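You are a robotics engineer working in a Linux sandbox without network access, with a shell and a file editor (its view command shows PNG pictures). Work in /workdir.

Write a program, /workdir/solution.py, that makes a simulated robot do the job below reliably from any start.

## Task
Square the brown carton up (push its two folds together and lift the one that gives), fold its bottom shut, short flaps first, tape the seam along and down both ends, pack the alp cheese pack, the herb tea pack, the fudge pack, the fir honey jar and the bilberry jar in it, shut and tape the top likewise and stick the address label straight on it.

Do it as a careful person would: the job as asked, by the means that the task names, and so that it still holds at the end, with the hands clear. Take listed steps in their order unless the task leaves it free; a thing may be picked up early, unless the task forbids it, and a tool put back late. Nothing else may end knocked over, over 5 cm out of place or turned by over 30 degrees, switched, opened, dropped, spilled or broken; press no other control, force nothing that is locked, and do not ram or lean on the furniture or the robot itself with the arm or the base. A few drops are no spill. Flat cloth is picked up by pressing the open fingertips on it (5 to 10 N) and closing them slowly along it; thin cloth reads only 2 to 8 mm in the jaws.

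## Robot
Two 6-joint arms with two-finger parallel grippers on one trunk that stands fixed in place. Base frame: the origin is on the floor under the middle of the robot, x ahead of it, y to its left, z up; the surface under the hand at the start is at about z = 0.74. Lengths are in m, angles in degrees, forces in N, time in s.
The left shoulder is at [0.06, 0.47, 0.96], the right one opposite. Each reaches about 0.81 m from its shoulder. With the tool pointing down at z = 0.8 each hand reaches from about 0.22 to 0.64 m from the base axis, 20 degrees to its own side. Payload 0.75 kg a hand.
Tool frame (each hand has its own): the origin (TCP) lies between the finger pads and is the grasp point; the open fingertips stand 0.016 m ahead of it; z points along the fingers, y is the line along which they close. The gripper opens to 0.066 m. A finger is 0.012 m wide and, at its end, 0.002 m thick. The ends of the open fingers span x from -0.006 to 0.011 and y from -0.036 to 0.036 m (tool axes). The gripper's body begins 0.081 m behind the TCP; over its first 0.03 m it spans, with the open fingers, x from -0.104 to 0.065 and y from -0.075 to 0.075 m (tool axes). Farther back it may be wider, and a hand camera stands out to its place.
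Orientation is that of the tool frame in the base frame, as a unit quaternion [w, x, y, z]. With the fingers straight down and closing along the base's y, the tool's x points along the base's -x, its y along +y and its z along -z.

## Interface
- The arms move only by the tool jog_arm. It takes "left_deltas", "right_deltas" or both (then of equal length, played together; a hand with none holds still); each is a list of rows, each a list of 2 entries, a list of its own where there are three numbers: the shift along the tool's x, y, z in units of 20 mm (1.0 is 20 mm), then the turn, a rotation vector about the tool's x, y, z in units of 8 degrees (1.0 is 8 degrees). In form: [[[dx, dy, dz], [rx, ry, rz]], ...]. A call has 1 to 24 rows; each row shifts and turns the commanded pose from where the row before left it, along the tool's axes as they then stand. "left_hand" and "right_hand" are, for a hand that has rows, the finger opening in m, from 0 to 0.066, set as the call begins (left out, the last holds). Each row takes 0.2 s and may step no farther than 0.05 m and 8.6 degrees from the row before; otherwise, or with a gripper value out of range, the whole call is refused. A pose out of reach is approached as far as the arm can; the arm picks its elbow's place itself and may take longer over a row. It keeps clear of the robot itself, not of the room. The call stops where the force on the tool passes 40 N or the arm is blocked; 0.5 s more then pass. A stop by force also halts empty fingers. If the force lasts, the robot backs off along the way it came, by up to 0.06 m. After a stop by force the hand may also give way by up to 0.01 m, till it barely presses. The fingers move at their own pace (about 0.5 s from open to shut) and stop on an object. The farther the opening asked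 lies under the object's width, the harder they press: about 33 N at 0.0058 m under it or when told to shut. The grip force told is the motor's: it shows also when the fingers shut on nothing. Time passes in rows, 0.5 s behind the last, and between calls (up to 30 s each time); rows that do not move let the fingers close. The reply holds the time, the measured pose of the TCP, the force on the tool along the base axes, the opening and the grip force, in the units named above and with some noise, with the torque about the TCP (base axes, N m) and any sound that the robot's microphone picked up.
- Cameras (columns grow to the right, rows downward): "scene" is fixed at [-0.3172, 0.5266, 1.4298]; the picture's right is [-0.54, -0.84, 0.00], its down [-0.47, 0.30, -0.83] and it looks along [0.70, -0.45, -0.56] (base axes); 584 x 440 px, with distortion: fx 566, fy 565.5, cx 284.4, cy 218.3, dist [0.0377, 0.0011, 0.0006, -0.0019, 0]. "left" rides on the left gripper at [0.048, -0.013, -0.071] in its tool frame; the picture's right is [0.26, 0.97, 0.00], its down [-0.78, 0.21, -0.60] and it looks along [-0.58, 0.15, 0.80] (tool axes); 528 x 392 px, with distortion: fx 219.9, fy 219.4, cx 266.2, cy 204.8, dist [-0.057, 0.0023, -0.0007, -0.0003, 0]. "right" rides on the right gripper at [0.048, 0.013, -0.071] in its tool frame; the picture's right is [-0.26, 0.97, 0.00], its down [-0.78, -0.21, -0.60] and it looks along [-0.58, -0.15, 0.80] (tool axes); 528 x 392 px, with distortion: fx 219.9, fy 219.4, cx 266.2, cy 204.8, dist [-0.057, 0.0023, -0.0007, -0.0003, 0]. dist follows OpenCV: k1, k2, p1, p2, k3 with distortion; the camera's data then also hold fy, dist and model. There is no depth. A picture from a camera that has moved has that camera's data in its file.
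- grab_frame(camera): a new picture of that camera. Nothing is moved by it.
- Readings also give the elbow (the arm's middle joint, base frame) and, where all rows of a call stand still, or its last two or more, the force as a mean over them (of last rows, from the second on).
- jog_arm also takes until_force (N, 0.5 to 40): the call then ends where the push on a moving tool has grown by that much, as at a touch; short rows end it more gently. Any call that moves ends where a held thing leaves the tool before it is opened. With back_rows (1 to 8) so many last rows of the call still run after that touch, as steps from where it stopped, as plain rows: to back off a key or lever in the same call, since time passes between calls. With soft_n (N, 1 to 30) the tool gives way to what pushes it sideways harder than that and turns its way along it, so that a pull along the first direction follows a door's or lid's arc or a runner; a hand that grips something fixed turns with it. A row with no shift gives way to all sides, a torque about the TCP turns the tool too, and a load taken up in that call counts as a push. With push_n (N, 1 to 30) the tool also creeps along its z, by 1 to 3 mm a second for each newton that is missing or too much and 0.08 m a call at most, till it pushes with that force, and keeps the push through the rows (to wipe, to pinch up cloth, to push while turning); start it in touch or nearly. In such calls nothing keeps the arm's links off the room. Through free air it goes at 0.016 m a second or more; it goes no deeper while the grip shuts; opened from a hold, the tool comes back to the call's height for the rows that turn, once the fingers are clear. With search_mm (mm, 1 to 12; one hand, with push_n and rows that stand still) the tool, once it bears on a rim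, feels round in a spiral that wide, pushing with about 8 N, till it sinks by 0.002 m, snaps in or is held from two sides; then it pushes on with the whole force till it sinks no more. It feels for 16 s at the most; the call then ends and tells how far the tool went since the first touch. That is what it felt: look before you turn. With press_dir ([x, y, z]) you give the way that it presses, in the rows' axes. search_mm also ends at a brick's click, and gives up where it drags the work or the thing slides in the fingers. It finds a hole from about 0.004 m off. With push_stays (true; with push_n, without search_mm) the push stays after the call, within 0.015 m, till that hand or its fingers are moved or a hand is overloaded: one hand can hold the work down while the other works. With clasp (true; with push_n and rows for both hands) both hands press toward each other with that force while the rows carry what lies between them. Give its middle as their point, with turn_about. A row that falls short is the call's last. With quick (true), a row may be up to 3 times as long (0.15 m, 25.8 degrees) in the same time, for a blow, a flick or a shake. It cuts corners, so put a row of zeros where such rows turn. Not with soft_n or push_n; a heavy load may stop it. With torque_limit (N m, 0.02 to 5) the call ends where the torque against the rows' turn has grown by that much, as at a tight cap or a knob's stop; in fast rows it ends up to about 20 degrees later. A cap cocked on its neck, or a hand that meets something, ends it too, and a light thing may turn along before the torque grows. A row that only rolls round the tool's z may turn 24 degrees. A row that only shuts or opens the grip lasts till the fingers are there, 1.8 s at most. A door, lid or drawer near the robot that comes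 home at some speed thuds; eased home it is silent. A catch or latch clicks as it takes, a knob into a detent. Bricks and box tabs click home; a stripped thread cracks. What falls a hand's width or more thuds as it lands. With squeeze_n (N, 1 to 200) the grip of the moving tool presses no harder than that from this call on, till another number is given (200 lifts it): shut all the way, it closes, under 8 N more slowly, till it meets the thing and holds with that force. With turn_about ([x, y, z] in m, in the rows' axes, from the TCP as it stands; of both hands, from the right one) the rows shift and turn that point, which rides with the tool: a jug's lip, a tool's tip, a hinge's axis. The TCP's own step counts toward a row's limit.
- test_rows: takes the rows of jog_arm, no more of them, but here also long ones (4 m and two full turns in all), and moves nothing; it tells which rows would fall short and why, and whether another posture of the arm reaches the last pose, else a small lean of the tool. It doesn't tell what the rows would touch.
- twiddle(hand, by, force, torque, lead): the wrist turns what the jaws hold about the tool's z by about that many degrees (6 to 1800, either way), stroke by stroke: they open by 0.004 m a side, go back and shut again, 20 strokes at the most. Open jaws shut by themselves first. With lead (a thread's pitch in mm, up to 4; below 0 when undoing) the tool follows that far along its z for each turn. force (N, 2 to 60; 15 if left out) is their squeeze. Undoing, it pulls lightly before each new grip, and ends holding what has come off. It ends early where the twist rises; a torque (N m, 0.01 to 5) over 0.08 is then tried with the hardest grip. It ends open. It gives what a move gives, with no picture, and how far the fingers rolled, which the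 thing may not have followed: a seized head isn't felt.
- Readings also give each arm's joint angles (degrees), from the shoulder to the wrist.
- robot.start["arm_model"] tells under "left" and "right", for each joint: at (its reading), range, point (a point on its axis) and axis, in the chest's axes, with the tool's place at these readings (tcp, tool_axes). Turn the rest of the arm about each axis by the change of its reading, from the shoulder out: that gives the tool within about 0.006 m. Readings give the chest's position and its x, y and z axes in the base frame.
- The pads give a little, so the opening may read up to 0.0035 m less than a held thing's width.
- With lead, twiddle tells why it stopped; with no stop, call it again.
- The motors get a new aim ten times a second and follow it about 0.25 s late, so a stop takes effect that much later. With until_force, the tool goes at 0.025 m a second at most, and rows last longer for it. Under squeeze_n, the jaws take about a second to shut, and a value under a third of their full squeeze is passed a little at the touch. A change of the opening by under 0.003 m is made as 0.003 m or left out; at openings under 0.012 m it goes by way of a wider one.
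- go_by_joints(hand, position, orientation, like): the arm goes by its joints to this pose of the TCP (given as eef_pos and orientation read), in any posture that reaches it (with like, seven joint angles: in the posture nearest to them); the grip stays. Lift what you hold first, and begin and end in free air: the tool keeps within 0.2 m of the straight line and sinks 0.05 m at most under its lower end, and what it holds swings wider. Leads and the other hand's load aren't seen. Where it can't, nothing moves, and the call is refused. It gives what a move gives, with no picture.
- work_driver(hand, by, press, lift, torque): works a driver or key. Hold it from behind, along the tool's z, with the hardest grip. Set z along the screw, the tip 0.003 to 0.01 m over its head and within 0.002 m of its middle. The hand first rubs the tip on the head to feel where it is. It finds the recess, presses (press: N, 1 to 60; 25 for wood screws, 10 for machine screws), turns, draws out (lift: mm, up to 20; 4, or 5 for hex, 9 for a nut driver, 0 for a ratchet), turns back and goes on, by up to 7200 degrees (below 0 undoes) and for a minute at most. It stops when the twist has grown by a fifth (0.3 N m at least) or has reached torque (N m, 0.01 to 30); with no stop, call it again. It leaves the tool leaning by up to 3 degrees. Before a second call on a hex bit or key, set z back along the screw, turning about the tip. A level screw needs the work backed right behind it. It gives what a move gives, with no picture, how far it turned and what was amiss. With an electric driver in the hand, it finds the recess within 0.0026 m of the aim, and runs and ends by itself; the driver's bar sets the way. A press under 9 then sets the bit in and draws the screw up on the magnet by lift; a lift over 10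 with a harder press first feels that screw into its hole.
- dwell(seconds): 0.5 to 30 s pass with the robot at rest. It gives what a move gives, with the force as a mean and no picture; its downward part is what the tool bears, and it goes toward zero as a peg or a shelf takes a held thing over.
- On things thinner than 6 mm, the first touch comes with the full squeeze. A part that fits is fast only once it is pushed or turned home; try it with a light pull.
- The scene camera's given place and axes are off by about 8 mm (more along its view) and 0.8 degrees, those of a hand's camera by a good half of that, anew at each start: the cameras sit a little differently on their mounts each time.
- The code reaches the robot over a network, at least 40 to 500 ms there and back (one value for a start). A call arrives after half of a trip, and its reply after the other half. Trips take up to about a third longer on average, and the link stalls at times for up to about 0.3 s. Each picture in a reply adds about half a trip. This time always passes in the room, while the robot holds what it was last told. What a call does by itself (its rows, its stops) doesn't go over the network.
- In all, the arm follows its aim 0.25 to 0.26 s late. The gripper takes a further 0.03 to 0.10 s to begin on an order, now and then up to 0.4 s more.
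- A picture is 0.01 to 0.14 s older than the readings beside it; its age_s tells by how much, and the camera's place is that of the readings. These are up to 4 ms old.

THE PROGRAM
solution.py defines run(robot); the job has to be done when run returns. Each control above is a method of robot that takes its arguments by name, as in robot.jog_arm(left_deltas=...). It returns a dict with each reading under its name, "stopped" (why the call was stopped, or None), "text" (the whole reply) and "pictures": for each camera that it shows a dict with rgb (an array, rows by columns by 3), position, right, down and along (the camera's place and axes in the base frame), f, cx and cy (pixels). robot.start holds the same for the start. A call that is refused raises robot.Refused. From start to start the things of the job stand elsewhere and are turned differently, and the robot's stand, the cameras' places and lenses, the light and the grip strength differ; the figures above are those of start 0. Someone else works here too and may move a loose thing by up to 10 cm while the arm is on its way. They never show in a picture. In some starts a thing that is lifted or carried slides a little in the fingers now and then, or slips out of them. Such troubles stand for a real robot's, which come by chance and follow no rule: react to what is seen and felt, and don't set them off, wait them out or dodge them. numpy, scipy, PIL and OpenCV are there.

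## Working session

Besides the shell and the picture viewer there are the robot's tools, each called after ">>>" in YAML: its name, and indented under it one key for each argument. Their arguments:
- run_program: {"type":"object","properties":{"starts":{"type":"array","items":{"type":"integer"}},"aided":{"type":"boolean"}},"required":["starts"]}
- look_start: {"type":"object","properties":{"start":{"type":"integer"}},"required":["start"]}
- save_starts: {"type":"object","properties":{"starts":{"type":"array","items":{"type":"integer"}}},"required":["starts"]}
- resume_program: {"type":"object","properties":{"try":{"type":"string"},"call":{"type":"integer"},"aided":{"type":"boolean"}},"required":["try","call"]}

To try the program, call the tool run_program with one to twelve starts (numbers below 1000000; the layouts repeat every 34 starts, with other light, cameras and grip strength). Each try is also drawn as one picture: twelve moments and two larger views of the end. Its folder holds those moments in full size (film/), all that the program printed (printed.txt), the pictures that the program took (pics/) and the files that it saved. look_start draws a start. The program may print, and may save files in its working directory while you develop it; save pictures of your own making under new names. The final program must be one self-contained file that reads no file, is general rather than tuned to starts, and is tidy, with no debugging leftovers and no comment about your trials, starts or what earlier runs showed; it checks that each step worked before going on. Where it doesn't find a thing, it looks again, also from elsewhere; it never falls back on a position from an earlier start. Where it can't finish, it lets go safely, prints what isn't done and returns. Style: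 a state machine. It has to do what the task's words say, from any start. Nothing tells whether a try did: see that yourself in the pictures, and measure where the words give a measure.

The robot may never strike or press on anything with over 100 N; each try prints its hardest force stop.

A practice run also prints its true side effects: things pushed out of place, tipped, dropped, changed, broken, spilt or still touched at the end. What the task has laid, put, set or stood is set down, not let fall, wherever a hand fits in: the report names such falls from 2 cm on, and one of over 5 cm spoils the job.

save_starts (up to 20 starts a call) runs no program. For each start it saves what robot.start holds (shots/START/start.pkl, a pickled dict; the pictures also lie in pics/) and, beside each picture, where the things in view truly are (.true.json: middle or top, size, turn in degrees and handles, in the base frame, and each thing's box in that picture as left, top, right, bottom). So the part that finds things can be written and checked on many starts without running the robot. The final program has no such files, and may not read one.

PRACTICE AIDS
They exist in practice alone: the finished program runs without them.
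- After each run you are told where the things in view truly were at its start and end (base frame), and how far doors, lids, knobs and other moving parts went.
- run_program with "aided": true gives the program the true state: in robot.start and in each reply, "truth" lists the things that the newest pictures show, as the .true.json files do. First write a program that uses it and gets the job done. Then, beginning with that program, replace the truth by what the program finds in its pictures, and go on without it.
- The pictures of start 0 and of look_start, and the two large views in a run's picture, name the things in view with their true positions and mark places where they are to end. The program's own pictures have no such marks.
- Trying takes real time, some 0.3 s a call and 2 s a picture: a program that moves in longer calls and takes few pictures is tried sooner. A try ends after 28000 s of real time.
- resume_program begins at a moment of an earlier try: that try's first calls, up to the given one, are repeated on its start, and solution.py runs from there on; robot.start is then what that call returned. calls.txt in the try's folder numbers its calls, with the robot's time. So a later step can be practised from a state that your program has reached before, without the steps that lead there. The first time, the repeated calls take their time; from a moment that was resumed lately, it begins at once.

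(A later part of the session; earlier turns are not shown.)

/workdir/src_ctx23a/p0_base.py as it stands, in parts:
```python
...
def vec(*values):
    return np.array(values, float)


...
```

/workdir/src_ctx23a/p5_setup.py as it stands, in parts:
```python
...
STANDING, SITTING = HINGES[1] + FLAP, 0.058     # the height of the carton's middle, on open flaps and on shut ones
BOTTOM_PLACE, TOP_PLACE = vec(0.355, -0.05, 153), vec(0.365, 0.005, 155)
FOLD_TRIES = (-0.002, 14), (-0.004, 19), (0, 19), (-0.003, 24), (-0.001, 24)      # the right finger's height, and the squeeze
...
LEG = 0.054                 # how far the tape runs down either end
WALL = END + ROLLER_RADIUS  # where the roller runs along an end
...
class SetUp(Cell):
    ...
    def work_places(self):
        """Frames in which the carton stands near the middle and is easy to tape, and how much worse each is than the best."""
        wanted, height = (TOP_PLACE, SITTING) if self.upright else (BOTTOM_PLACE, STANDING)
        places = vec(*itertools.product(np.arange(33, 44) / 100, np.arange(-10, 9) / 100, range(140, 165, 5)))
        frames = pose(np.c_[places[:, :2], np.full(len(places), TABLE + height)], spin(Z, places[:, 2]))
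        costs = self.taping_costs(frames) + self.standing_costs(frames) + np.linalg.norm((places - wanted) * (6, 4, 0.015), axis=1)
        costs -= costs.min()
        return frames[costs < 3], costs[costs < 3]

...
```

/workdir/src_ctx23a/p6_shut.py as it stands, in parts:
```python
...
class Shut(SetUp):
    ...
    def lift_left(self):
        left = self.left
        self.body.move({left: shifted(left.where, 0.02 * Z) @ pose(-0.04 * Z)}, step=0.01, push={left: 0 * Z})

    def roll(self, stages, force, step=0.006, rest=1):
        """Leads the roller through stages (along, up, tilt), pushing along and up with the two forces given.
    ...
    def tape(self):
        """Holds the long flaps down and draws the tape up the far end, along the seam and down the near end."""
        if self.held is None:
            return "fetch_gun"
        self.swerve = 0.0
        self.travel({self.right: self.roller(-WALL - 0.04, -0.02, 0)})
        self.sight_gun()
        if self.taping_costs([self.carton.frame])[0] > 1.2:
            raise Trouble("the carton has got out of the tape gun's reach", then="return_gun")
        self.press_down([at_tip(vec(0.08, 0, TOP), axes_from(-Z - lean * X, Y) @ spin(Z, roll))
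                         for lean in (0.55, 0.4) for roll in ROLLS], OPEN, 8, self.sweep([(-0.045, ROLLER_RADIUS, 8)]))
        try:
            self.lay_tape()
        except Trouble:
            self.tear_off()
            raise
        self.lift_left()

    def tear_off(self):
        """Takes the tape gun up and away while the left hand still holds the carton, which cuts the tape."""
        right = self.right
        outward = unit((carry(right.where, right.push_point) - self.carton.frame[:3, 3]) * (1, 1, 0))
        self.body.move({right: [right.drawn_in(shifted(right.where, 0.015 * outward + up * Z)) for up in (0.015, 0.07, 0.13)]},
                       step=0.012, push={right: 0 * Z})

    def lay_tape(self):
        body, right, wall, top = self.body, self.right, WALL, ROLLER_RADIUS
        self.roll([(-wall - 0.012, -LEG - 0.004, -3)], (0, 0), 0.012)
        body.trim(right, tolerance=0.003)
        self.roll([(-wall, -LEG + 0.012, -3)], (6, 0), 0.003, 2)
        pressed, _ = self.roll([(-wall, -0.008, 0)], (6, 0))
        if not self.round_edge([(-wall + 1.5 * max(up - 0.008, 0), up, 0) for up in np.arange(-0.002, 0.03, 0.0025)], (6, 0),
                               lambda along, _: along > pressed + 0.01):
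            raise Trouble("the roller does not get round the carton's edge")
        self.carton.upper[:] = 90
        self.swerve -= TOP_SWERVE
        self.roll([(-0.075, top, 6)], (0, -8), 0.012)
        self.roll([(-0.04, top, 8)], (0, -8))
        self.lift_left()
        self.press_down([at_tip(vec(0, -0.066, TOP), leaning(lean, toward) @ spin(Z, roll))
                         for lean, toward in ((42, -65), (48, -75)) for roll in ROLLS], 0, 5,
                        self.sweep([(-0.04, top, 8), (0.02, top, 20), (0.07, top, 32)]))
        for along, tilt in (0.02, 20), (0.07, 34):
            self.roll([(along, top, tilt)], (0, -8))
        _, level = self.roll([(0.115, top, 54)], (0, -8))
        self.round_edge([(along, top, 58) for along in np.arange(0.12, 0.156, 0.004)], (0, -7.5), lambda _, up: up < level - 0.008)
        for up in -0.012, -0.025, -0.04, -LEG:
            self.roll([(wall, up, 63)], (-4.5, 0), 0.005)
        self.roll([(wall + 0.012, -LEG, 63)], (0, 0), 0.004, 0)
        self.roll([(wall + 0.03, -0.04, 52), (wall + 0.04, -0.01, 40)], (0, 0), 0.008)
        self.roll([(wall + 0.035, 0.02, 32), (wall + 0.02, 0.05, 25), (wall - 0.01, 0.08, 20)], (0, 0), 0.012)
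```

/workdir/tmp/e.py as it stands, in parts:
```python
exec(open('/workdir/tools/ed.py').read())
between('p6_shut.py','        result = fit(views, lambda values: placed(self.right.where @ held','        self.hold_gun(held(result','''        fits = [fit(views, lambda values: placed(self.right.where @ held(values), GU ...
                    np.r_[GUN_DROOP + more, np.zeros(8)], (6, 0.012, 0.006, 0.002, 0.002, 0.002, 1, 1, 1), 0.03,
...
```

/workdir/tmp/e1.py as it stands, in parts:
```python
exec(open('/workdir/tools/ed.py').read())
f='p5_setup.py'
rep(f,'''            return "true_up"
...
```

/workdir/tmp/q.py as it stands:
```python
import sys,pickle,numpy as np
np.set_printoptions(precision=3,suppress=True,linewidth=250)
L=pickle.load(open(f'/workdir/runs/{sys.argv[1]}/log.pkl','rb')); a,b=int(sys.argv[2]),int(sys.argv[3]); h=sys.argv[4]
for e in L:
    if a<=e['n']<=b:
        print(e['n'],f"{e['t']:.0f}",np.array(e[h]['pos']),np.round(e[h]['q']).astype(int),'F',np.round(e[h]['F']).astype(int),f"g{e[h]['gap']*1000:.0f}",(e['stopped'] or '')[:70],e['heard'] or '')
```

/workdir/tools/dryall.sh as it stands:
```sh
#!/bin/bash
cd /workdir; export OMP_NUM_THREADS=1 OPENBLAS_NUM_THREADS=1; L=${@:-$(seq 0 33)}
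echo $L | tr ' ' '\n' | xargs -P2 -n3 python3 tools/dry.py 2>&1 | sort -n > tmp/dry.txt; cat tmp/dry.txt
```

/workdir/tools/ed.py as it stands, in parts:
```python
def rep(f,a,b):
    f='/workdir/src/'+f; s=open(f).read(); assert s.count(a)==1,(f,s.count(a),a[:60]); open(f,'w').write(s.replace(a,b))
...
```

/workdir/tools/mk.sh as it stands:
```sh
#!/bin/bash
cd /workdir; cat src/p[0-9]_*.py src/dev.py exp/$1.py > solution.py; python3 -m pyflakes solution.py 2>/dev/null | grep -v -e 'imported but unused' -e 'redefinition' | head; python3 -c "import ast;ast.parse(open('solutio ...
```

```bash
cd /workdir; python3 - <<'E'
exec(open('/workdir/tools/ed.py').read())
rep('p5_setup.py',"vec(0.365, 0.005, 155)","vec(0.365, -0.015, 158)")
rep('p5_setup.py',"np.arange(-10, 9) / 100, range(140, 165, 5)))","np.arange(-10, 9) / 100, (140, 145, 150, 155, 158, 161)))")
rep('p6_shut.py',"""        self.roll([(wall + 0.012, -LEG, 63)], (0, 0), 0.004, 0)
        self.roll([(wall + 0.03, -0.04, 52), (wall + 0.04, -0.01, 40)], (0, 0), 0.008)
        self.roll([(wall + 0.035, 0.02, 32), (wall + 0.02, 0.05, 25), (wall - 0.01, 0.08, 20)], (0, 0), 0.012)
""","""
    def cut_tape(self):
        \"\"\"Swings the tape gun up from the near end, or else just lifts it.\"\"\"
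        try:
            self.roll([(WALL + 0.012, -LEG, 63)], (0, 0), 0.004, 0)
            self.roll([(WALL + 0.03, -0.04, 52), (WALL + 0.04, -0.01, 40)], (0, 0), 0.008)
            self.roll([(WALL + 0.035, 0.02, 32), (WALL + 0.02, 0.05, 25), (WALL - 0.01, 0.08, 20)], (0, 0), 0.012)
        except Trouble:
            self.tear_off()
""")
rep('p6_shut.py',"""            self.tear_off()
            raise
        self.lift_left()
""","""            self.tear_off()
            raise
        self.cut_tape()
        self.lift_left()
""")
E
grep -n -B6 -A8 "While" runs/098_start144/printed.txt | cut -c1-330
```

```text
27-[142 255s] true_up
28-[146 258s] box [0.407 -0.038 0.828] az 88 sh 91 [-0 -0 -0 -0] sup 0.94 | true [0.413 -0.038 0.829] az 88 up 0.00 bW89 lW91 rW91
29-[146 258s] box [0.407 -0.038 0.828] az 88 sh 91 [-1 -0 -0 -1] sup 0.94 | true [0.413 -0.038 0.829] az 88 up 0.00 bW89 lW91 rW91
30-[146 258s] stand_up
31-[147 262s] carry 0 [-30, 0]
32-      REACH 149 left hand out of reach, approached as far as the arm can: row 6 (row 6: the arm would meet the robot's body; short by 0.007 m and 1.0 degrees)
33:While trying to stand it on end: a pose was out of reach.
34-[149 270s] TROUBLE [('stand_up', 1907), ('carry_carton', 1891), ('approach', 1419)]
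35-[153 275s] find_fallen
36-[157 279s] box [0.407 -0.04 0.828] az 88 sh 91 [0 0 -0 1] sup 0.90 | true [0.413 -0.038 0.829] az 88 up 0.00 bW89 lW91 rW91
37-[157 279s] box [0.418 -0.022 0.828] az 5 sh 85 [-0 1 1 0] sup 0.37 | true [0.413 -0.038 0.829] az 88 up 0.00 bW89 lW91 rW91
38-[157 279s] box [0.375 -0.039 0.882] az 74 sh 91 [2 0 -2 2] sup 0.26 | true [0.413 -0.038 0.829] az 88 up 0.00 bW89 lW91 rW91
39-[157 279s] box [0.388 -0.07 0.882] az 178 sh 91 [4 2 2 0] sup 0.48 | true [0.413 -0.038 0.829] az 88 up 0.00 bW89 lW91 rW91
40-[157 279s] true_up
41-[161 285s] box [0.407 -0.04 0.828] az 88 sh 91 [-0 0 -0 0] sup 0.89 | true [0.413 -0.038 0.829] az 88 up 0.00 bW89 lW91 rW91
--
164-[495 843s] lag [1 -4 9] [-0.4 -1.5 1.2]
165-[500 848s] put fudge pack [3 38 -37] yaw -90 box [377 -13 797] 156 {'tilt': 0, 'foot_top_z': [0.744, 0.776]}
166-[500 848s] pick
167-[504 856s] thing fir honey jar [0.277 0.492 -0 ] ([0.286, 0.49, 0.765], -75.0)
168-[504 856s] fir honey jar (60, -24, 0)
169-[508 862s] confirm fir honey jar [0 0] 0.0 92
170:While trying to take up the goods: the fir honey jar has been moved.
171-[508 862s] TROUBLE [('pick', 2575), ('take', 2501), ('approach', 1421)]
172-[512 868s] pick
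173-[518 874s] toppled False 0.88 [0.277 0.492 -0 ]
174-[521 880s] thing fir honey jar False ([0.232, 0.531, 0.765], -79.0)
175-[527 887s] thing fir honey jar [0.224 0.529 0 ] ([0.232, 0.531, 0.765], -79.0)
176-[530 893s] thing fir honey jar [0.224 0.532 -0 ] ([0.232, 0.531, 0.765], -79.0)
177-[530 893s] fir honey jar (150, -24, 0)
178-[535 901s] confirm fir honey jar [0.001 -0.001] 0.55 92
--
270-[778 1284s] confirm address label [-0.001 -0.001] 0.63 68
271-[787 1301s] stick_label
272-[790 1304s] box [0.366 -0.024 0.798] az 157 sh 92 [91 87 90 88] sup 0.94 | true [0.371 -0.027 0.797] az 157 up 1.00 bB90 bT90 bW92 fT90 lT90 lW88 rT90 rW88
273-[796 1323s] hanging [-0.001 0.004 0.792 -27.163 20.051 0 ] 0.79 [5 45 54] yaw 5 tilt 37 [0.877, 0.946]
274-[799 1323s] confirm carton [-0.001 -0.002] 0.85 363
275-      REACH 808 right hand out of reach, approached as far as the arm can: row 9 (row 9: the arm would meet the robot's body; short by 0.005 m and 0.0 degrees)
276:While trying to stick the label on: a pose was out of reach.
277-[808 1342s] TROUBLE [('stick_label', 2740), ('move', 437), ('play', 404)]
278-[813 1351s] stick_label
279-[813 1351s] press_label
280-[817 1355s] box [0.365 -0.026 0.798] az 157 sh 92 [91 86 90 88] sup 0.91 | true [0.371 -0.025 0.797] az 157 up 1.00 bT90 bW92 fT90 lT90 lW88 rT90 rW88
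281-[817 1355s] label [-0.001 0.041 0.733] 0.96 [-2 40 -0] yaw -0 tilt 0 [0.854, 0.857]
282-[822 1364s] confirm carton [0.001 -0.001] 0.92 360
283-[862 1415s] box [0.364 -0.025 0.798] az 157 sh 91 [91 86 90 88] sup 0.89 | true [0.371 -0.025 0.797] az 157 up 1.00 bT90 bW92 fT90 lT90 lW88 rT90 rW88
284-[862 1415s] label [-0.003 0.041 0.493] 0.95 [-2 40 -1] yaw -0 tilt 0 [0.854, 0.856]
```

```bash
cd /workdir; python3 tmp/q.py 098_start144 146 154 left; python3 tmp/q.py 098_start144 800 814 right;python3 tmp/q.py 098_start144 800 814 left; grep -h REACH runs/09[0-9]_*/printed.txt runs/08[0-9]_*/printed.txt| cut -c1-200 | head -30; sed -n '/def ranked/,/def confirm/p' src/p4_cell.py | head -120
```

```text
147 262 [0.363 0.164 1.038] [ 31  -5   0 112  45  47  33] F [1 0 2] g66  
148 268 [0.227 0.001 0.955] [ 91  23   0 112 -97  62  63] F [ 0 -1  2] g40  
149 270 [ 0.231 -0.015  0.908] [  89   35    0  115 -121   71   64] F [-1 -1  1] g40  
150 272 [ 0.231 -0.014  0.908] [  89   35    0  115 -121   71   64] F [ 1 -1  2] g40  
151 273 [0.2   0.01  0.936] [  94   27    0  120 -114   72   59] F [ 0 -4 -4] g40  
152 274 [0.199 0.01  0.936] [  94   27    0  121 -114   72   59] F [ 0 -4 -3] g40  
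153 275 [0.199 0.01  0.937] [  94   27    0  121 -114   72   59] F [-1 -4 -2] g40  
154 279 [0.201 0.09  1.044] [ 89  -4   0 111 -50  62 -15] F [ 0  0 -2] g66  
800 1325 [ 0.293 -0.081  0.912] [  72   13    0  135 -133   42 -116] F [0 1 3] g0  
801 1326 [ 0.298 -0.082  0.921] [  71   12    0  134 -132   42 -116] F [-1  0 -3] g0  
802 1327 [ 0.298 -0.081  0.917] [  71   12    0  134 -132   43 -116] F [-1 -3  1] g0  
803 1330 [ 0.296 -0.082  0.862] [  72   23    0  134 -138   50 -107] F [-3 -6  3] g0  
804 1333 [ 0.296 -0.081  0.863] [  72   23    0  134 -138   50 -107] F [-4 -4  3] g0  
805 1335 [ 0.297 -0.081  0.863] [  72   23    0  134 -138   50 -107] F [-3 -5  2] g0  
806 1337 [ 0.297 -0.081  0.863] [  72   23    0  134 -138   50 -107] F [-3 -5  3] g0  
807 1340 [ 0.298 -0.08   0.865] [  72   23    0  134 -138   50 -107] F [ 1 -1  4] g11  
808 1342 [ 0.269 -0.106  0.869] [  76   20    0  141 -135   55 -105] F [4 4 0] g12  
809 1344 [ 0.269 -0.106  0.869] [  76   20    0  141 -135   55 -105] F [ 4  4 -1] g12  
810 1346 [ 0.269 -0.106  0.869] [  76   20    0  141 -135   55 -105] F [0 1 2] g27  
811 1349 [ 0.237 -0.132  0.925] [  82    3    0  147 -123   50 -116] F [ 0  3 -3] g27  
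812 1350 [ 0.237 -0.132  0.925] [  82    3    0  147 -123   50 -116] F [ 0  2 -4] g27  
813 1351 [ 0.237 -0.133  0.925] [  82    3    0  147 -123   50 -116] F [ 1  3 -3] g27  
814 1355 [ 0.201 -0.159  0.973] [ 91 -14   0 146 -90  48 -59] F [ 0  0 -3] g66  
800 1325 [0.339 0.062 1.006] [ 44   5   0 111  62  33  58] F [-2  4  0] g66  
801 1326 [0.339 0.062 1.006] [ 44   5   0 110  62  33  58] F [-2  3  0] g66  
802 1327 [0.339 0.062 1.006] [ 44   5   0 110  62  33  58] F [-2  3  0] g66  
803 1330 [0.339 0.061 1.006] [ 44   5   0 110  62  33  58] F [-2  2 -1] g66  
804 1333 [ 0.388 -0.066  0.94 ] [52 33  0 76 38 34 35] F [-5  5  0] g0  
805 1335 [ 0.387 -0.068  0.881] [52 38  0 79 47 28 25] F [ 2 -1  2] g0  
806 1337 [ 0.386 -0.065  0.871] [52 39  0 80 48 27 23] F [ 3  0 12] g0  
807 1340 [ 0.386 -0.065  0.871] [52 39  0 80 48 27 23] F [ 4 -2 13] g0  
808 1342 [ 0.386 -0.065  0.871] [52 39  0 80 49 27 23] F [ 2 -2 12] g0  
809 1344 [ 0.386 -0.066  0.871] [52 39  0 80 48 27 24] F [0 1 2] g0  
810 1346 [ 0.386 -0.066  0.871] [52 39  0 80 48 27 24] F [-1  4  5] g0  
811 1349 [ 0.38  -0.038  0.934] [51 29  0 84 43 32 29] F [ 4 -5 -2] g0  
812 1350 [ 0.38  -0.038  0.934] [51 29  0 84 43 32 29] F [ 4 -6 -2] g0  
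813 1351 [ 0.38  -0.038  0.934] [51 29  0 84 43 32 29] F [ 4 -5 -2] g0  
814 1355 [0.326 0.075 1.055] [46 13  0 78 25 76 22] F [ 0 -1 -3] g66  
      REACH 772 right hand out of reach, approached as far as the arm can: row 3 (row 3: the arm would meet the robot's body; short by 0.005 m and 0.0 degrees)
      REACH 784 right hand out of reach, approached as far as the arm can: row 4 (row 4: the arm would meet the robot's body; short by 0.012 m and 0.0 degrees)
      REACH 149 left hand out of reach, approached as far as the arm can: row 6 (row 6: the arm would meet the robot's body; short by 0.007 m and 1.0 degrees)
      REACH 808 right hand out of reach, approached as far as the arm can: row 9 (row 9: the arm would meet the robot's body; short by 0.005 m and 0.0 degrees)
    def ranked(self, arm, way, options, blocks, dislike=lambda *option: 0, **conditions):
        """The options for which the arm can follow way(*option), the easiest first: cost, option, joint angles."""
        options = list(options)
        rated = zip(*self.rate(arm, [way(*option) for option in options], blocks, **conditions), options) if options else []
        ways = [(cost + dislike(*option) + 0.3 * np.linalg.norm((q[0] - arm.aim) * JOINT_LEVER), option, q)
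                for cost, q, option in rated if np.isfinite(cost)]
        ways = sorted((entry for entry in ways if np.isfinite(entry[0])), key=lambda entry: entry[0])
        if not ways:
            raise NoWay(f"the {arm.name} arm has no way to get there")
        return ways

    def choose(self, *arguments, **conditions):
        return self.ranked(*arguments, **conditions)[0][1]

    def choose_pair(self, lefts, rights, gaps, dislike=lambda left, right: 0):
        """Of the ranked options of both arms, the easiest two with which they keep clear of each other."""
        pairs = sorted(((a[0] + b[0] + dislike(a[1], b[1]), a, b) for a in lefts[:150] for b in rights[:300]),
                       key=lambda pair: pair[0])
        best, least = None, np.inf
        for cost, left, right in pairs[:4000]:
            if cost > least:
                break
            apart = self.left.apart(left[2], self.right.balls(right[2], gaps[1]), gaps[0]).min()
            cost += 3 * max(1 - apart / 0.03, 0) ** 2
            if apart > 0.005 and cost < least:
                best, least = {self.left: left[1], self.right: right[1]}, cost
        if not best:
            raise Trouble("the hands would be in each other's way")
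        say(best.values(), round(least, 2))
        return best

    def vantage(self, arm, point, distance, azimuths, elevations=(40, 50, 60), other=None, sights=()):
        """A tool pose from which the hand's camera sees a point, and as many further sights as it can."""
        field = self.fields[arm]

        def way(toward, elevation, roll, farther, nod):
            ray = -cos(elevation) * heading(toward) - sin(elevation) * Z
            sight = axes_from(vec(-nod, -0.26 * nod * arm.mirror, 0.97), Y)
            axes = axes_from(ray, heading(toward + 90)) @ spin(Z, roll) @ sight.T
            return [pose(point - distance * farther * ray - axes @ field.mount[:3, 3], axes)]

        def dislike(*option):
            shown = field.shows(within(way(*option)[0] @ field.mount, np.vstack([point, *sights])))
            return option[3] / 2 + 4 * np.mean(~shown)

        options = itertools.product(azimuths, elevations, range(0, 360, 45), (1, 1.2), (0.25, 0.42) if len(sights) else (0.25,))
        return way(*self.choose(arm, way, options, self.blocks(), dislike, gap=OPEN, touching=False, other=other))[0]

    def look(self, point, distance, azimuths, **options):
        """Pictures of a point from the scene camera and from the hands given, each from one of its azimuths."""
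        goals, other = {}, None
        for arm in self.arms:
            if arm not in azimuths:
                other = arm.balls(arm.aim)
        for arm, choices in azimuths.items():
            goals[arm] = self.vantage(arm, point, distance, choices, other=other, **options)
            other = arm.balls(arm.joints(goals[arm])[0], OPEN)
        self.travel(goals, {arm: OPEN for arm in goals})
        return self.snap(*(arm.name for arm in goals), "scene")

    def look_round(self, point, distance=0.33, **options):
        """Pictures of a point from either side. After trouble they are taken from elsewhere."""
        sides = vec(*((60, 80, 100, 120, 140), (110, 125, 140), (50, 65, 80, 95), (70, 90, 110, 130))[self.attempt])
        return self.look(point, distance + 0.012 * self.attempt,
                         {arm: -arm.mirror * sides for arm in self.arms if not len(arm.load)}, **options)

    def free_cells(self, thing, blocks, margin):
        """Where on the table a thing may be. The tape gun's place is that of its nose, which may lie close to anything."""
        free = GRID[..., 0] > self.edge
        for block in blocks * (thing is not self.gun):
            free &= block.distance(GRID + (TABLE + 0.007) * Z) > margin
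        return free

    def survey(self):
        """Looks over the whole table, learns the errors of arms and cameras, and finds everything."""
        views = []
        for k, q in enumerate(SURVEY + (0, 1, -1, 2)[self.attempt] * vec(4, 0, 0, 0, 0, 20)):
            self.travel({arm: q for arm in self.arms}, {arm: OPEN for arm in self.arms})
            views += self.snap("left", "right", *["scene"] * (k % 3 == 1))
        for camera in self.cameras.values():
            balance(camera, views)
        *guess, score = spot(views, "card", "card", FLAT, range(-50, 51, 5), 0.03)
        result = calibrate(views, list(self.cameras.values()), guess)
        if score < 0.3 or result.support < 0.4:
            raise Trouble("the flat carton was not found")
        for arm in self.arms:
            arm.aim = arm.read + arm.offsets
        self.flat, self.edge = result.values[:3], table_edge(views)
        leaflet = leaflet_block(views, self.flat[0] + 0.1)
        self.loose = []
        for thing in self.goods[::-1] + [self.gun, self.label]:
            free = self.free_cells(thing, [leaflet] + self.blocks()[len(self.fixed):], 0.012)
            side = np.sign(GRID[..., 1] - self.flat[1]) == (-1 if thing is self.gun or thing is self.label else 1)
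            if not (thing.find(views, free & side) or thing.find(views, free)):
                raise Trouble(f"the {thing.name} was not found")
            self.loose.append(thing)
        self.fixed = [leaflet]

    def find_lying(self):
        """Finds the carton as it lies on one of its walls, flat or opened by any angle."""
        centre = self.carton.frame[:3, 3] if self.carton else on_table(*self.flat)[:3, 3]
        views, best = self.look_round(centre, 0.36), 0.5
        for shear in ([self.carton.shear] if self.carton else []) + [0, 6, 20, 45, 70]:
            if shear:
                guess = Carton(lying((*centre[:2], self.flat[2]), shear), shear).sought(views)
                carton, result = guess.found(views, self.hiders(), 0.015, 6, 8, 1)
                carton, result = carton.found(views, self.hiders(), 0.008, 3, 4, 1)
                carton, flat = carton if carton.shear > 8 else None, flat_of(carton)
            else:
                *guess, _ = spot(views, "card", "card", FLAT, self.flat[2] + np.arange(-40, 41, 5), 0.03, near(centre, 0.25))
                result = fit(views, lambda values: placed(on_table(*values), FLAT), "card", guess, (0.02, 0.02, 5), 0.025,
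                             hiders=self.hiders())
                carton, flat = None, result.values
                say('flat', flat, round(result.support, 2))
            if result.support > best:
                best, self.carton, self.flat = result.support, carton, flat
            if best > 0.75:
                break
        if best == 0.5:
            raise Trouble("the carton was not found")
```

```bash
cd /workdir; nproc; (J=1 nohup bash tools/dryall.sh > tmp/dry_out.txt 2>&1 &); bash tools/mk.sh j; python3 -c "print([(s,s%34) for s in (172,189,184,202,174,176,171,173,175,177,178,179)])"
```

```text
2
[(172, 2), (189, 19), (184, 14), (202, 32), (174, 4), (176, 6), (171, 1), (173, 3), (175, 5), (177, 7), (178, 8), (179, 9)]
```

>>> run_program:
  starts: [172,189,184,202,174,176,171,173,175,177,178,179]
  aided: true

```text
start 172: the program ran to its end; ended at 1543 s after 958 calls; force stops 0; side effects: none; picture: runs/100_start172/film.png
truly, at the start (base frame, m): brown carton middle [0.389, 0.124, 0.742], turned -79.0 degrees; alp cheese pack middle [0.398, 0.362, 0.761], turned 173.0 degrees; brown carton inside top [0.341, 0.114, 0.828], turned -79.0 degrees; herb tea pack middle [0.555, 0.295, 0.762], turned -92.0 degrees; fudge pack middle [0.553, 0.457, 0.756], turned 79.0 degrees; fir honey jar middle [0.378, 0.507, 0.764], turned -87.0 degrees; bilberry jar middle [0.674, 0.411, 0.764], turned -126.0 degrees; address label middle [0.377, -0.448, 0.815], turned -59.0 degrees; brown carton back bottom flap middle [0.325, -0.062, 0.752], turned to 0.0 degrees (shut 90.0, open 0.0); brown carton back wall middle [0.422, -0.043, 0.752], turned to 178.0 degrees (shut 90.0, open 0.0); brown carton front bottom flap middle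 [0.292, 0.105, 0.742], turned to 0.0 degrees (shut 90.0, open 0.0); brown carton left bottom flap middle [0.29, 0.14, 0.749], turned to 0.0 degrees (shut 90.0, open 0.0); brown carton left wall middle [0.383, 0.158, 0.749], turned to 2.0 degrees (shut 90.0, open 0.0); brown carton back top flap middle [0.519, -0.024, 0.752], turned to 0.0 degrees (shut 90.0, open 0.0); red tape gun middle [0.46, -0.234, 0.769], turned 12.0 degrees; brown carton front top flap middle [0.486, 0.143, 0.742], turned to 0.0 degrees (shut 90.0, open 0.0)
truly, at the end (base frame, m): brown carton middle [0.402, 0.066, 0.797], turned -25.0 degrees; address label middle [0.35, -0.048, 0.855], turned 62.0 degrees; label feeder middle [0.399, -0.434, 0.777], turned -59.0 degrees; red tape gun middle [0.48, -0.233, 0.769], turned 12.0 degrees; brown carton back wall middle [0.328, -0.091, 0.797], turned to 90.1 degrees (shut 90.0, open 0.0); brown carton back top flap middle [0.346, -0.052, 0.853], turned to 90.2 degrees (shut 90.0, open 0.0); brown carton front top flap middle [0.383, 0.027, 0.853], turned to 90.2 degrees (shut 90.0, open 0.0); brown carton right top flap middle [0.436, -0.046, 0.849], turned to 89.9 degrees (shut 90.0, open 0.0); brown carton left top flap middle [0.294, 0.021, 0.849], turned to 89.9 degrees (shut 90.0, open 0.0); brown carton left wall middle [0.255, 0.039, 0.797], turned to 89.9 degrees (shut 90.0, open 0.0); brown carton right wall middle [0.475, -0.064, 0.797], turned to 89.9 degrees (shut 90.0, open 0.0)
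truly, parts that move: brown carton back bottom flap turns from 90 (shut) to 0 (open) degrees: 0 at the start, -2.5 to 90.3 on the way, 90 at the end; brown carton back wall turns from 90 (shut) to 0 (open) degrees: 178 at the start, 45 to 178 on the way, 90.1 at the end; brown carton front bottom flap turns from 90 (shut) to 0 (open) degrees: 0 at the start, -0.2 to 90.3 on the way, 90 at the end; brown carton left bottom flap turns from 90 (shut) to 0 (open) degrees: 0 at the start, 0 to 147.8 on the way, 89.7 at the end; brown carton left wall turns from 90 (shut) to 0 (open) degrees: 2 at the start, 2 to 135 on the way, 89.9 at the end; brown carton back top flap turns from 90 (shut) to 0 (open) degrees: 0 at the start, -80.6 to 90.3 on the way, 90.2 at the end; brown carton front top flap turns from 90 (shut) to 0 (open) degrees: 0 at the start, -81.9 to 90.3 on the way, 90.2 at the end; brown carton left top flap turns from 90 (shut) to 0 (open) degrees: 0 at the start, -87.3 to 127 on the way, 89.9 at the end

start 189: the program ran to its end; ended at 1351 s after 816 calls; force stops 0; side effects: none; picture: runs/100_start189/film.png
truly, at the start (base frame, m): brown carton middle [0.454, 0.193, 0.742], turned -85.0 degrees; alp cheese pack middle [0.413, 0.384, 0.761], turned 50.0 degrees; brown carton inside top [0.405, 0.189, 0.828], turned -85.0 degrees; herb tea pack middle [0.594, 0.365, 0.762], turned -34.0 degrees; fudge pack middle [0.616, 0.505, 0.756], turned 20.0 degrees; fir honey jar middle [0.458, 0.491, 0.764], turned 47.0 degrees; bilberry jar middle [0.714, 0.472, 0.764], turned -84.0 degrees; address label middle [0.527, -0.366, 0.815], turned -110.0 degrees; brown carton back bottom flap middle [0.37, 0.015, 0.752], turned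 to 0.0 degrees (shut 90.0, open 0.0); brown carton right bottom flap middle [0.376, -0.02, 0.745], turned to -0.0 degrees (shut 90.0, open 0.0); brown carton front bottom flap middle [0.355, 0.184, 0.742], turned to 0.0 degrees (shut 90.0, open 0.0); brown carton back wall middle [0.468, 0.023, 0.752], turned to 178.0 degrees (shut 90.0, open 0.0); brown carton left bottom flap middle [0.356, 0.22, 0.749], turned to 0.0 degrees (shut 90.0, open 0.0); brown carton right wall middle [0.471, -0.012, 0.745], turned to 2.0 degrees (shut 90.0, open 0.0); brown carton left wall middle [0.451, 0.228, 0.749], turned to 2.0 degrees (shut 90.0, open 0.0); brown carton back top flap middle [0.567, 0.032, 0.752], turned to 0.0 degrees (shut 90.0, open 0.0)
truly, at the end (base frame, m): brown carton middle [0.432, 0.051, 0.797], turned -23.0 degrees; address label middle [0.383, -0.067, 0.856], turned -112.0 degrees; label feeder middle [0.552, -0.375, 0.777], turned -110.0 degrees; brown carton back wall middle [0.366, -0.109, 0.797], turned to 90.8 degrees (shut 90.0, open 0.0); brown carton back top flap middle [0.383, -0.07, 0.853], turned to 90.2 degrees (shut 90.0, open 0.0); brown carton right top flap middle [0.471, -0.06, 0.849], turned to 89.9 degrees (shut 90.0, open 0.0); brown carton front top flap middle [0.415, 0.011, 0.853], turned to 90.2 degrees (shut 90.0, open 0.0); brown carton left top flap middle [0.327, 0.002, 0.849], turned to 89.9 degrees (shut 90.0, open 0.0); red tape gun middle [0.577, -0.202, 0.769], turned -14.0 degrees; brown carton right wall middle [0.511, -0.077, 0.797], turned to 89.2 degrees (shut 90.0, open 0.0); brown carton left wall middle [0.287, 0.019, 0.797], turned to 89.2 degrees (shut 90.0, open 0.0)
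truly, parts that move: brown carton back bottom flap turns from 90 (shut) to 0 (open) degrees: 0 at the start, -2.6 to 90.3 on the way, 90 at the end; brown carton right bottom flap turns from 90 (shut) to 0 (open) degrees: -0 at the start, -0.1 to 147.9 on the way, 89.7 at the end; brown carton front bottom flap turns from 90 (shut) to 0 (open) degrees: 0 at the start, -1.5 to 90.3 on the way, 90 at the end; brown carton back wall turns from 90 (shut) to 0 (open) degrees: 178 at the start, 45 to 178 on the way, 90.8 at the end; brown carton left bottom flap turns from 90 (shut) to 0 (open) degrees: 0 at the start, 0 to 140.6 on the way, 89.8 at the end; brown carton right wall turns from 90 (shut) to 0 (open) degrees: 2 at the start, 2 to 90.9 on the way, 89.2 at the end; brown carton left wall turns from 90 (shut) to 0 (open) degrees: 2 at the start, 2 to 135 on the way, 89.2 at the end; brown carton back top flap turns from 90 (shut) to 0 (open) degrees: 0 at the start, -84.8 to 90.3 on the way, 90.2 at the end

start 184: the program ran to its end; ended at 1714 s after 866 calls; force stops 0; side effects: none; picture: runs/100_start184/film.png
truly, at the start (base frame, m): brown carton middle [0.418, 0.185, 0.742], turned -90.0 degrees; alp cheese pack middle [0.325, 0.599, 0.761], turned 145.0 degrees; brown carton inside top [0.368, 0.185, 0.828], turned -90.0 degrees; herb tea pack middle [0.349, 0.374, 0.762], turned -170.0 degrees; fudge pack middle [0.542, 0.551, 0.756], turned 47.0 degrees; fir honey jar middle [0.304, 0.496, 0.764], turned -117.0 degrees; bilberry jar middle [0.449, 0.589, 0.764], turned -148.0 degrees; address label middle [0.393, -0.35, 0.815], turned -90.0 degrees; brown carton back bottom flap middle [0.319, 0.015, 0.752],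 turned to 0.0 degrees (shut 90.0, open 0.0); brown carton back wall middle [0.418, 0.015, 0.752], turned to 178.0 degrees (shut 90.0, open 0.0); brown carton back top flap middle [0.517, 0.015, 0.752], turned to 0.0 degrees (shut 90.0, open 0.0); red tape gun middle [0.432, -0.193, 0.769], turned 5.0 degrees; brown carton front bottom flap middle [0.319, 0.185, 0.742], turned to 0.0 degrees (shut 90.0, open 0.0); brown carton left bottom flap middle [0.323, 0.22, 0.749], turned to 0.0 degrees (shut 90.0, open 0.0); brown carton left wall middle [0.418, 0.22, 0.749], turned to 2.0 degrees (shut 90.0, open 0.0); brown carton front top flap middle [0.517, 0.185, 0.742], turned to 0.0 degrees (shut 90.0, open 0.0)
truly, at the end (base frame, m): brown carton middle [0.405, 0.087, 0.797], turned -21.0 degrees; address label middle [0.363, -0.031, 0.855], turned 68.0 degrees; label feeder middle [0.419, -0.351, 0.777], turned -90.0 degrees; red tape gun middle [0.449, -0.204, 0.769], turned -4.0 degrees; brown carton back wall middle [0.348, -0.077, 0.797], turned to 91.5 degrees (shut 90.0, open 0.0); brown carton front top flap middle [0.39, 0.047, 0.853], turned to 90.1 degrees (shut 90.0, open 0.0); brown carton back top flap middle [0.363, -0.036, 0.853], turned to 90.2 degrees (shut 90.0, open 0.0); brown carton left top flap middle [0.303, 0.034, 0.849], turned to 89.9 degrees (shut 90.0, open 0.0); brown carton left wall middle [0.262, 0.048, 0.797], turned to 88.5 degrees (shut 90.0, open 0.0); brown carton right top flap middle [0.45, -0.023, 0.849], turned to 89.9 degrees (shut 90.0, open 0.0)
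truly, parts that move: brown carton back bottom flap turns from 90 (shut) to 0 (open) degrees: 0 at the start, -2.6 to 90.3 on the way, 90 at the end; brown carton back wall turns from 90 (shut) to 0 (open) degrees: 178 at the start, 45 to 178 on the way, 91.5 at the end; brown carton back top flap turns from 90 (shut) to 0 (open) degrees: 0 at the start, -87.9 to 90.3 on the way, 90.2 at the end; brown carton front bottom flap turns from 90 (shut) to 0 (open) degrees: 0 at the start, -1.5 to 90.3 on the way, 90 at the end; brown carton left bottom flap turns from 90 (shut) to 0 (open) degrees: 0 at the start, 0 to 139.4 on the way, 89.7 at the end; brown carton left wall turns from 90 (shut) to 0 (open) degrees: 2 at the start, 2 to 135 on the way, 88.5 at the end; brown carton front top flap turns from 90 (shut) to 0 (open) degrees: 0 at the start, -81.1 to 90.3 on the way, 90.1 at the end; brown carton left top flap turns from 90 (shut) to 0 (open) degrees: 0 at the start, -84.4 to 127 on the way, 89.9 at the end

start 202: the program ran to its end; ended at 1264 s after 794 calls; force stops 0; side effects: none; picture: runs/100_start202/film.png
truly, at the start (base frame, m): brown carton middle [0.468, 0.135, 0.742], turned -90.0 degrees; alp cheese pack middle [0.335, 0.383, 0.761], turned 75.0 degrees; brown carton inside top [0.418, 0.135, 0.828], turned -90.0 degrees; herb tea pack middle [0.421, 0.339, 0.762], turned -91.0 degrees; fudge pack middle [0.627, 0.37, 0.756], turned -62.0 degrees; fir honey jar middle [0.37, 0.483, 0.764], turned 115.0 degrees; bilberry jar middle [0.523, 0.304, 0.764], turned 91.0 degrees; address label middle [0.443, -0.4, 0.815], turned -90.0 degrees; brown carton back bottom flap middle [0.369, -0.035, 0.752], turned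 to 0.0 degrees (shut 90.0, open 0.0); brown carton right bottom flap middle [0.373, -0.07, 0.745], turned to -0.0 degrees (shut 90.0, open 0.0); brown carton back wall middle [0.468, -0.035, 0.752], turned to 178.0 degrees (shut 90.0, open 0.0); brown carton front bottom flap middle [0.369, 0.135, 0.742], turned to 0.0 degrees (shut 90.0, open 0.0); brown carton right wall middle [0.468, -0.07, 0.745], turned to 2.0 degrees (shut 90.0, open 0.0); brown carton left bottom flap middle [0.373, 0.17, 0.749], turned to 0.0 degrees (shut 90.0, open 0.0); brown carton left wall middle [0.468, 0.17, 0.749], turned to 2.0 degrees (shut 90.0, open 0.0); brown carton back top flap middle [0.567, -0.035, 0.752], turned to 0.0 degrees (shut 90.0, open 0.0)
truly, at the end (base frame, m): brown carton middle [0.394, 0.045, 0.797], turned -25.0 degrees; address label middle [0.344, -0.072, 0.855], turned 63.0 degrees; label feeder middle [0.469, -0.4, 0.777], turned -90.0 degrees; red tape gun middle [0.5, -0.254, 0.769], turned 6.0 degrees; brown carton back wall middle [0.327, -0.115, 0.797], turned to 91.8 degrees (shut 90.0, open 0.0); brown carton back top flap middle [0.345, -0.076, 0.853], turned to 90.3 degrees (shut 90.0, open 0.0); brown carton right top flap middle [0.431, -0.069, 0.849], turned to 90.0 degrees (shut 90.0, open 0.0); brown carton right wall middle [0.471, -0.086, 0.797], turned to 88.2 degrees (shut 90.0, open 0.0); brown carton front top flap middle [0.376, 0.005, 0.853], turned to 90.2 degrees (shut 90.0, open 0.0); brown carton back bottom flap middle [0.345, -0.076, 0.742], turned to 90.0 degrees (shut 90.0, open 0.0); brown carton left top flap middle [0.289, -0.002, 0.849], turned to 90.0 degrees (shut 90.0, open 0.0)
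truly, parts that move: brown carton back bottom flap turns from 90 (shut) to 0 (open) degrees: 0 at the start, -2.5 to 90.3 on the way, 90 at the end; brown carton right bottom flap turns from 90 (shut) to 0 (open) degrees: -0 at the start, -0 to 147.4 on the way, 89.7 at the end; brown carton back wall turns from 90 (shut) to 0 (open) degrees: 178 at the start, 45 to 178 on the way, 91.8 at the end; brown carton front bottom flap turns from 90 (shut) to 0 (open) degrees: 0 at the start, 0 to 90.3 on the way, 90 at the end; brown carton right wall turns from 90 (shut) to 0 (open) degrees: 2 at the start, 2 to 90.7 on the way, 88.2 at the end; brown carton left bottom flap turns from 90 (shut) to 0 (open) degrees: 0 at the start, 0 to 147 on the way, 89.7 at the end; brown carton left wall turns from 90 (shut) to 0 (open) degrees: 2 at the start, 2 to 135 on the way, 88.2 at the end; brown carton back top flap turns from 90 (shut) to 0 (open) degrees: 0 at the start, -88 to 90.3 on the way, 90.3 at the end

start 174: the program ran to its end; ended at 1381 s after 768 calls; force stops 0; side effects: none; picture: runs/100_start174/film.png
truly, at the start (base frame, m): brown carton middle [0.271, 0.074, 0.742], turned -78.0 degrees; alp cheese pack middle [0.249, 0.255, 0.761], turned 179.0 degrees; brown carton inside top [0.222, 0.064, 0.828], turned -78.0 degrees; herb tea pack middle [0.317, 0.451, 0.762], turned -71.0 degrees; fudge pack middle [0.364, 0.299, 0.756], turned -11.0 degrees; fir honey jar middle [0.474, 0.462, 0.764], turned -168.0 degrees; bilberry jar middle [0.515, 0.333, 0.764], turned -174.0 degrees; address label middle [0.265, -0.484, 0.815], turned -121.0 degrees; brown carton left wall middle [0.264, 0.109, 0.749], turned to 2.0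 degrees (shut 90.0, open 0.0); brown carton back wall middle [0.305, -0.092, 0.752], turned to 178.0 degrees (shut 90.0, open 0.0); brown carton front top flap middle [0.368, 0.094, 0.742], turned to 0.0 degrees (shut 90.0, open 0.0); brown carton left top flap middle [0.357, 0.128, 0.749], turned to 0.0 degrees (shut 90.0, open 0.0); brown carton front bottom flap middle [0.174, 0.054, 0.742], turned to 0.0 degrees (shut 90.0, open 0.0); brown carton left bottom flap middle [0.171, 0.089, 0.749], turned to 0.0 degrees (shut 90.0, open 0.0); brown carton back top flap middle [0.402, -0.072, 0.752], turned to 0.0 degrees (shut 90.0, open 0.0); brown carton back bottom flap middle [0.209, -0.112, 0.752], turned to 0.0 degrees (shut 90.0, open 0.0)
truly, at the end (base frame, m): brown carton middle [0.394, 0.053, 0.797], turned -27.0 degrees; address label middle [0.337, -0.058, 0.855], turned 63.0 degrees; label feeder middle [0.287, -0.497, 0.777], turned -121.0 degrees; red tape gun middle [0.483, -0.318, 0.769], turned 6.0 degrees; brown carton back wall middle [0.316, -0.102, 0.797], turned to 90.5 degrees (shut 90.0, open 0.0); brown carton back top flap middle [0.335, -0.064, 0.853], turned to 90.2 degrees (shut 90.0, open 0.0); brown carton right top flap middle [0.425, -0.061, 0.849], turned to 90.0 degrees (shut 90.0, open 0.0); brown carton right wall middle [0.463, -0.08, 0.797], turned to 89.5 degrees (shut 90.0, open 0.0); brown carton front top flap middle [0.374, 0.015, 0.853], turned to 90.2 degrees (shut 90.0, open 0.0); brown carton left top flap middle [0.285, 0.012, 0.849], turned to 90.0 degrees (shut 90.0, open 0.0); brown carton left wall middle [0.246, 0.031, 0.797], turned to 89.5 degrees (shut 90.0, open 0.0)
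truly, parts that move: brown carton left wall turns from 90 (shut) to 0 (open) degrees: 2 at the start, 2 to 135 on the way, 89.5 at the end; brown carton back wall turns from 90 (shut) to 0 (open) degrees: 178 at the start, 45 to 178 on the way, 90.5 at the end; brown carton front top flap turns from 90 (shut) to 0 (open) degrees: 0 at the start, -77.9 to 90.3 on the way, 90.2 at the end; brown carton left top flap turns from 90 (shut) to 0 (open) degrees: 0 at the start, -81.5 to 127 on the way, 90 at the end; brown carton front bottom flap turns from 90 (shut) to 0 (open) degrees: 0 at the start, -1.5 to 90.3 on the way, 90 at the end; brown carton left bottom flap turns from 90 (shut) to 0 (open) degrees: 0 at the start, 0 to 139.3 on the way, 89.7 at the end; brown carton back top flap turns from 90 (shut) to 0 (open) degrees: 0 at the start, -84.5 to 90.3 on the way, 90.2 at the end; brown carton back bottom flap turns from 90 (shut) to 0 (open) degrees: 0 at the start, -2.6 to 90.3 on the way, 90 at the end

start 176: the program ran to its end; ended at 1243 s after 754 calls; force stops 0; side effects: none; picture: runs/100_start176/film.png
truly, at the start (base frame, m): brown carton middle [0.405, 0.048, 0.742], turned -78.0 degrees; alp cheese pack middle [0.362, 0.257, 0.761], turned 44.0 degrees; brown carton inside top [0.357, 0.038, 0.828], turned -78.0 degrees; herb tea pack middle [0.461, 0.297, 0.762], turned 86.0 degrees; fudge pack middle [0.639, 0.366, 0.756], turned 135.0 degrees; fir honey jar middle [0.365, 0.404, 0.764], turned 97.0 degrees; bilberry jar middle [0.534, 0.424, 0.764], turned -3.0 degrees; address label middle [0.413, -0.53, 0.815], turned -83.0 degrees; brown carton front bottom flap middle [0.308, 0.028, 0.742], turned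 to 0.0 degrees (shut 90.0, open 0.0); brown carton left bottom flap middle [0.305, 0.063, 0.749], turned to 0.0 degrees (shut 90.0, open 0.0); brown carton left wall middle [0.398, 0.082, 0.749], turned to 2.0 degrees (shut 90.0, open 0.0); brown carton back bottom flap middle [0.343, -0.139, 0.752], turned to 0.0 degrees (shut 90.0, open 0.0); brown carton back wall middle [0.44, -0.119, 0.752], turned to 178.0 degrees (shut 90.0, open 0.0); brown carton front top flap middle [0.502, 0.068, 0.742], turned to 0.0 degrees (shut 90.0, open 0.0); brown carton left top flap middle [0.491, 0.101, 0.749], turned to 0.0 degrees (shut 90.0, open 0.0); brown carton back top flap middle [0.536, -0.099, 0.752], turned to 0.0 degrees (shut 90.0, open 0.0)
truly, at the end (base frame, m): brown carton middle [0.387, 0.045, 0.797], turned -25.0 degrees; address label middle [0.335, -0.069, 0.855], turned 65.0 degrees; label feeder middle [0.439, -0.527, 0.777], turned -83.0 degrees; red tape gun middle [0.48, -0.343, 0.769], turned -7.0 degrees; brown carton back top flap middle [0.336, -0.075, 0.853], turned to 90.2 degrees (shut 90.0, open 0.0); brown carton back wall middle [0.317, -0.114, 0.797], turned to 91.7 degrees (shut 90.0, open 0.0); brown carton right top flap middle [0.423, -0.069, 0.849], turned to 89.9 degrees (shut 90.0, open 0.0); brown carton right wall middle [0.462, -0.087, 0.797], turned to 88.3 degrees (shut 90.0, open 0.0); brown carton front top flap middle [0.369, 0.006, 0.853], turned to 90.2 degrees (shut 90.0, open 0.0); brown carton left top flap middle [0.282, 0.0, 0.849], turned to 89.9 degrees (shut 90.0, open 0.0)
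truly, parts that move: brown carton front bottom flap turns from 90 (shut) to 0 (open) degrees: 0 at the start, -1 to 90.4 on the way, 90 at the end; brown carton left bottom flap turns from 90 (shut) to 0 (open) degrees: 0 at the start, 0 to 146 on the way, 89.7 at the end; brown carton left wall turns from 90 (shut) to 0 (open) degrees: 2 at the start, 2 to 135 on the way, 88.3 at the end; brown carton back bottom flap turns from 90 (shut) to 0 (open) degrees: 0 at the start, -2.6 to 90.4 on the way, 90 at the end; brown carton back wall turns from 90 (shut) to 0 (open) degrees: 178 at the start, 45 to 178 on the way, 91.7 at the end; brown carton front top flap turns from 90 (shut) to 0 (open) degrees: 0 at the start, -83.3 to 90.3 on the way, 90.2 at the end; brown carton left top flap turns from 90 (shut) to 0 (open) degrees: 0 at the start, -86.1 to 127 on the way, 89.9 at the end; brown carton back top flap turns from 90 (shut) to 0 (open) degrees: 0 at the start, -85.5 to 90.3 on the way, 90.2 at the end

start 171: the program ran to its end; ended at 1291 s after 802 calls; force stops 1, the hardest at 43 N; side effects: none; picture: runs/100_start171/film.png
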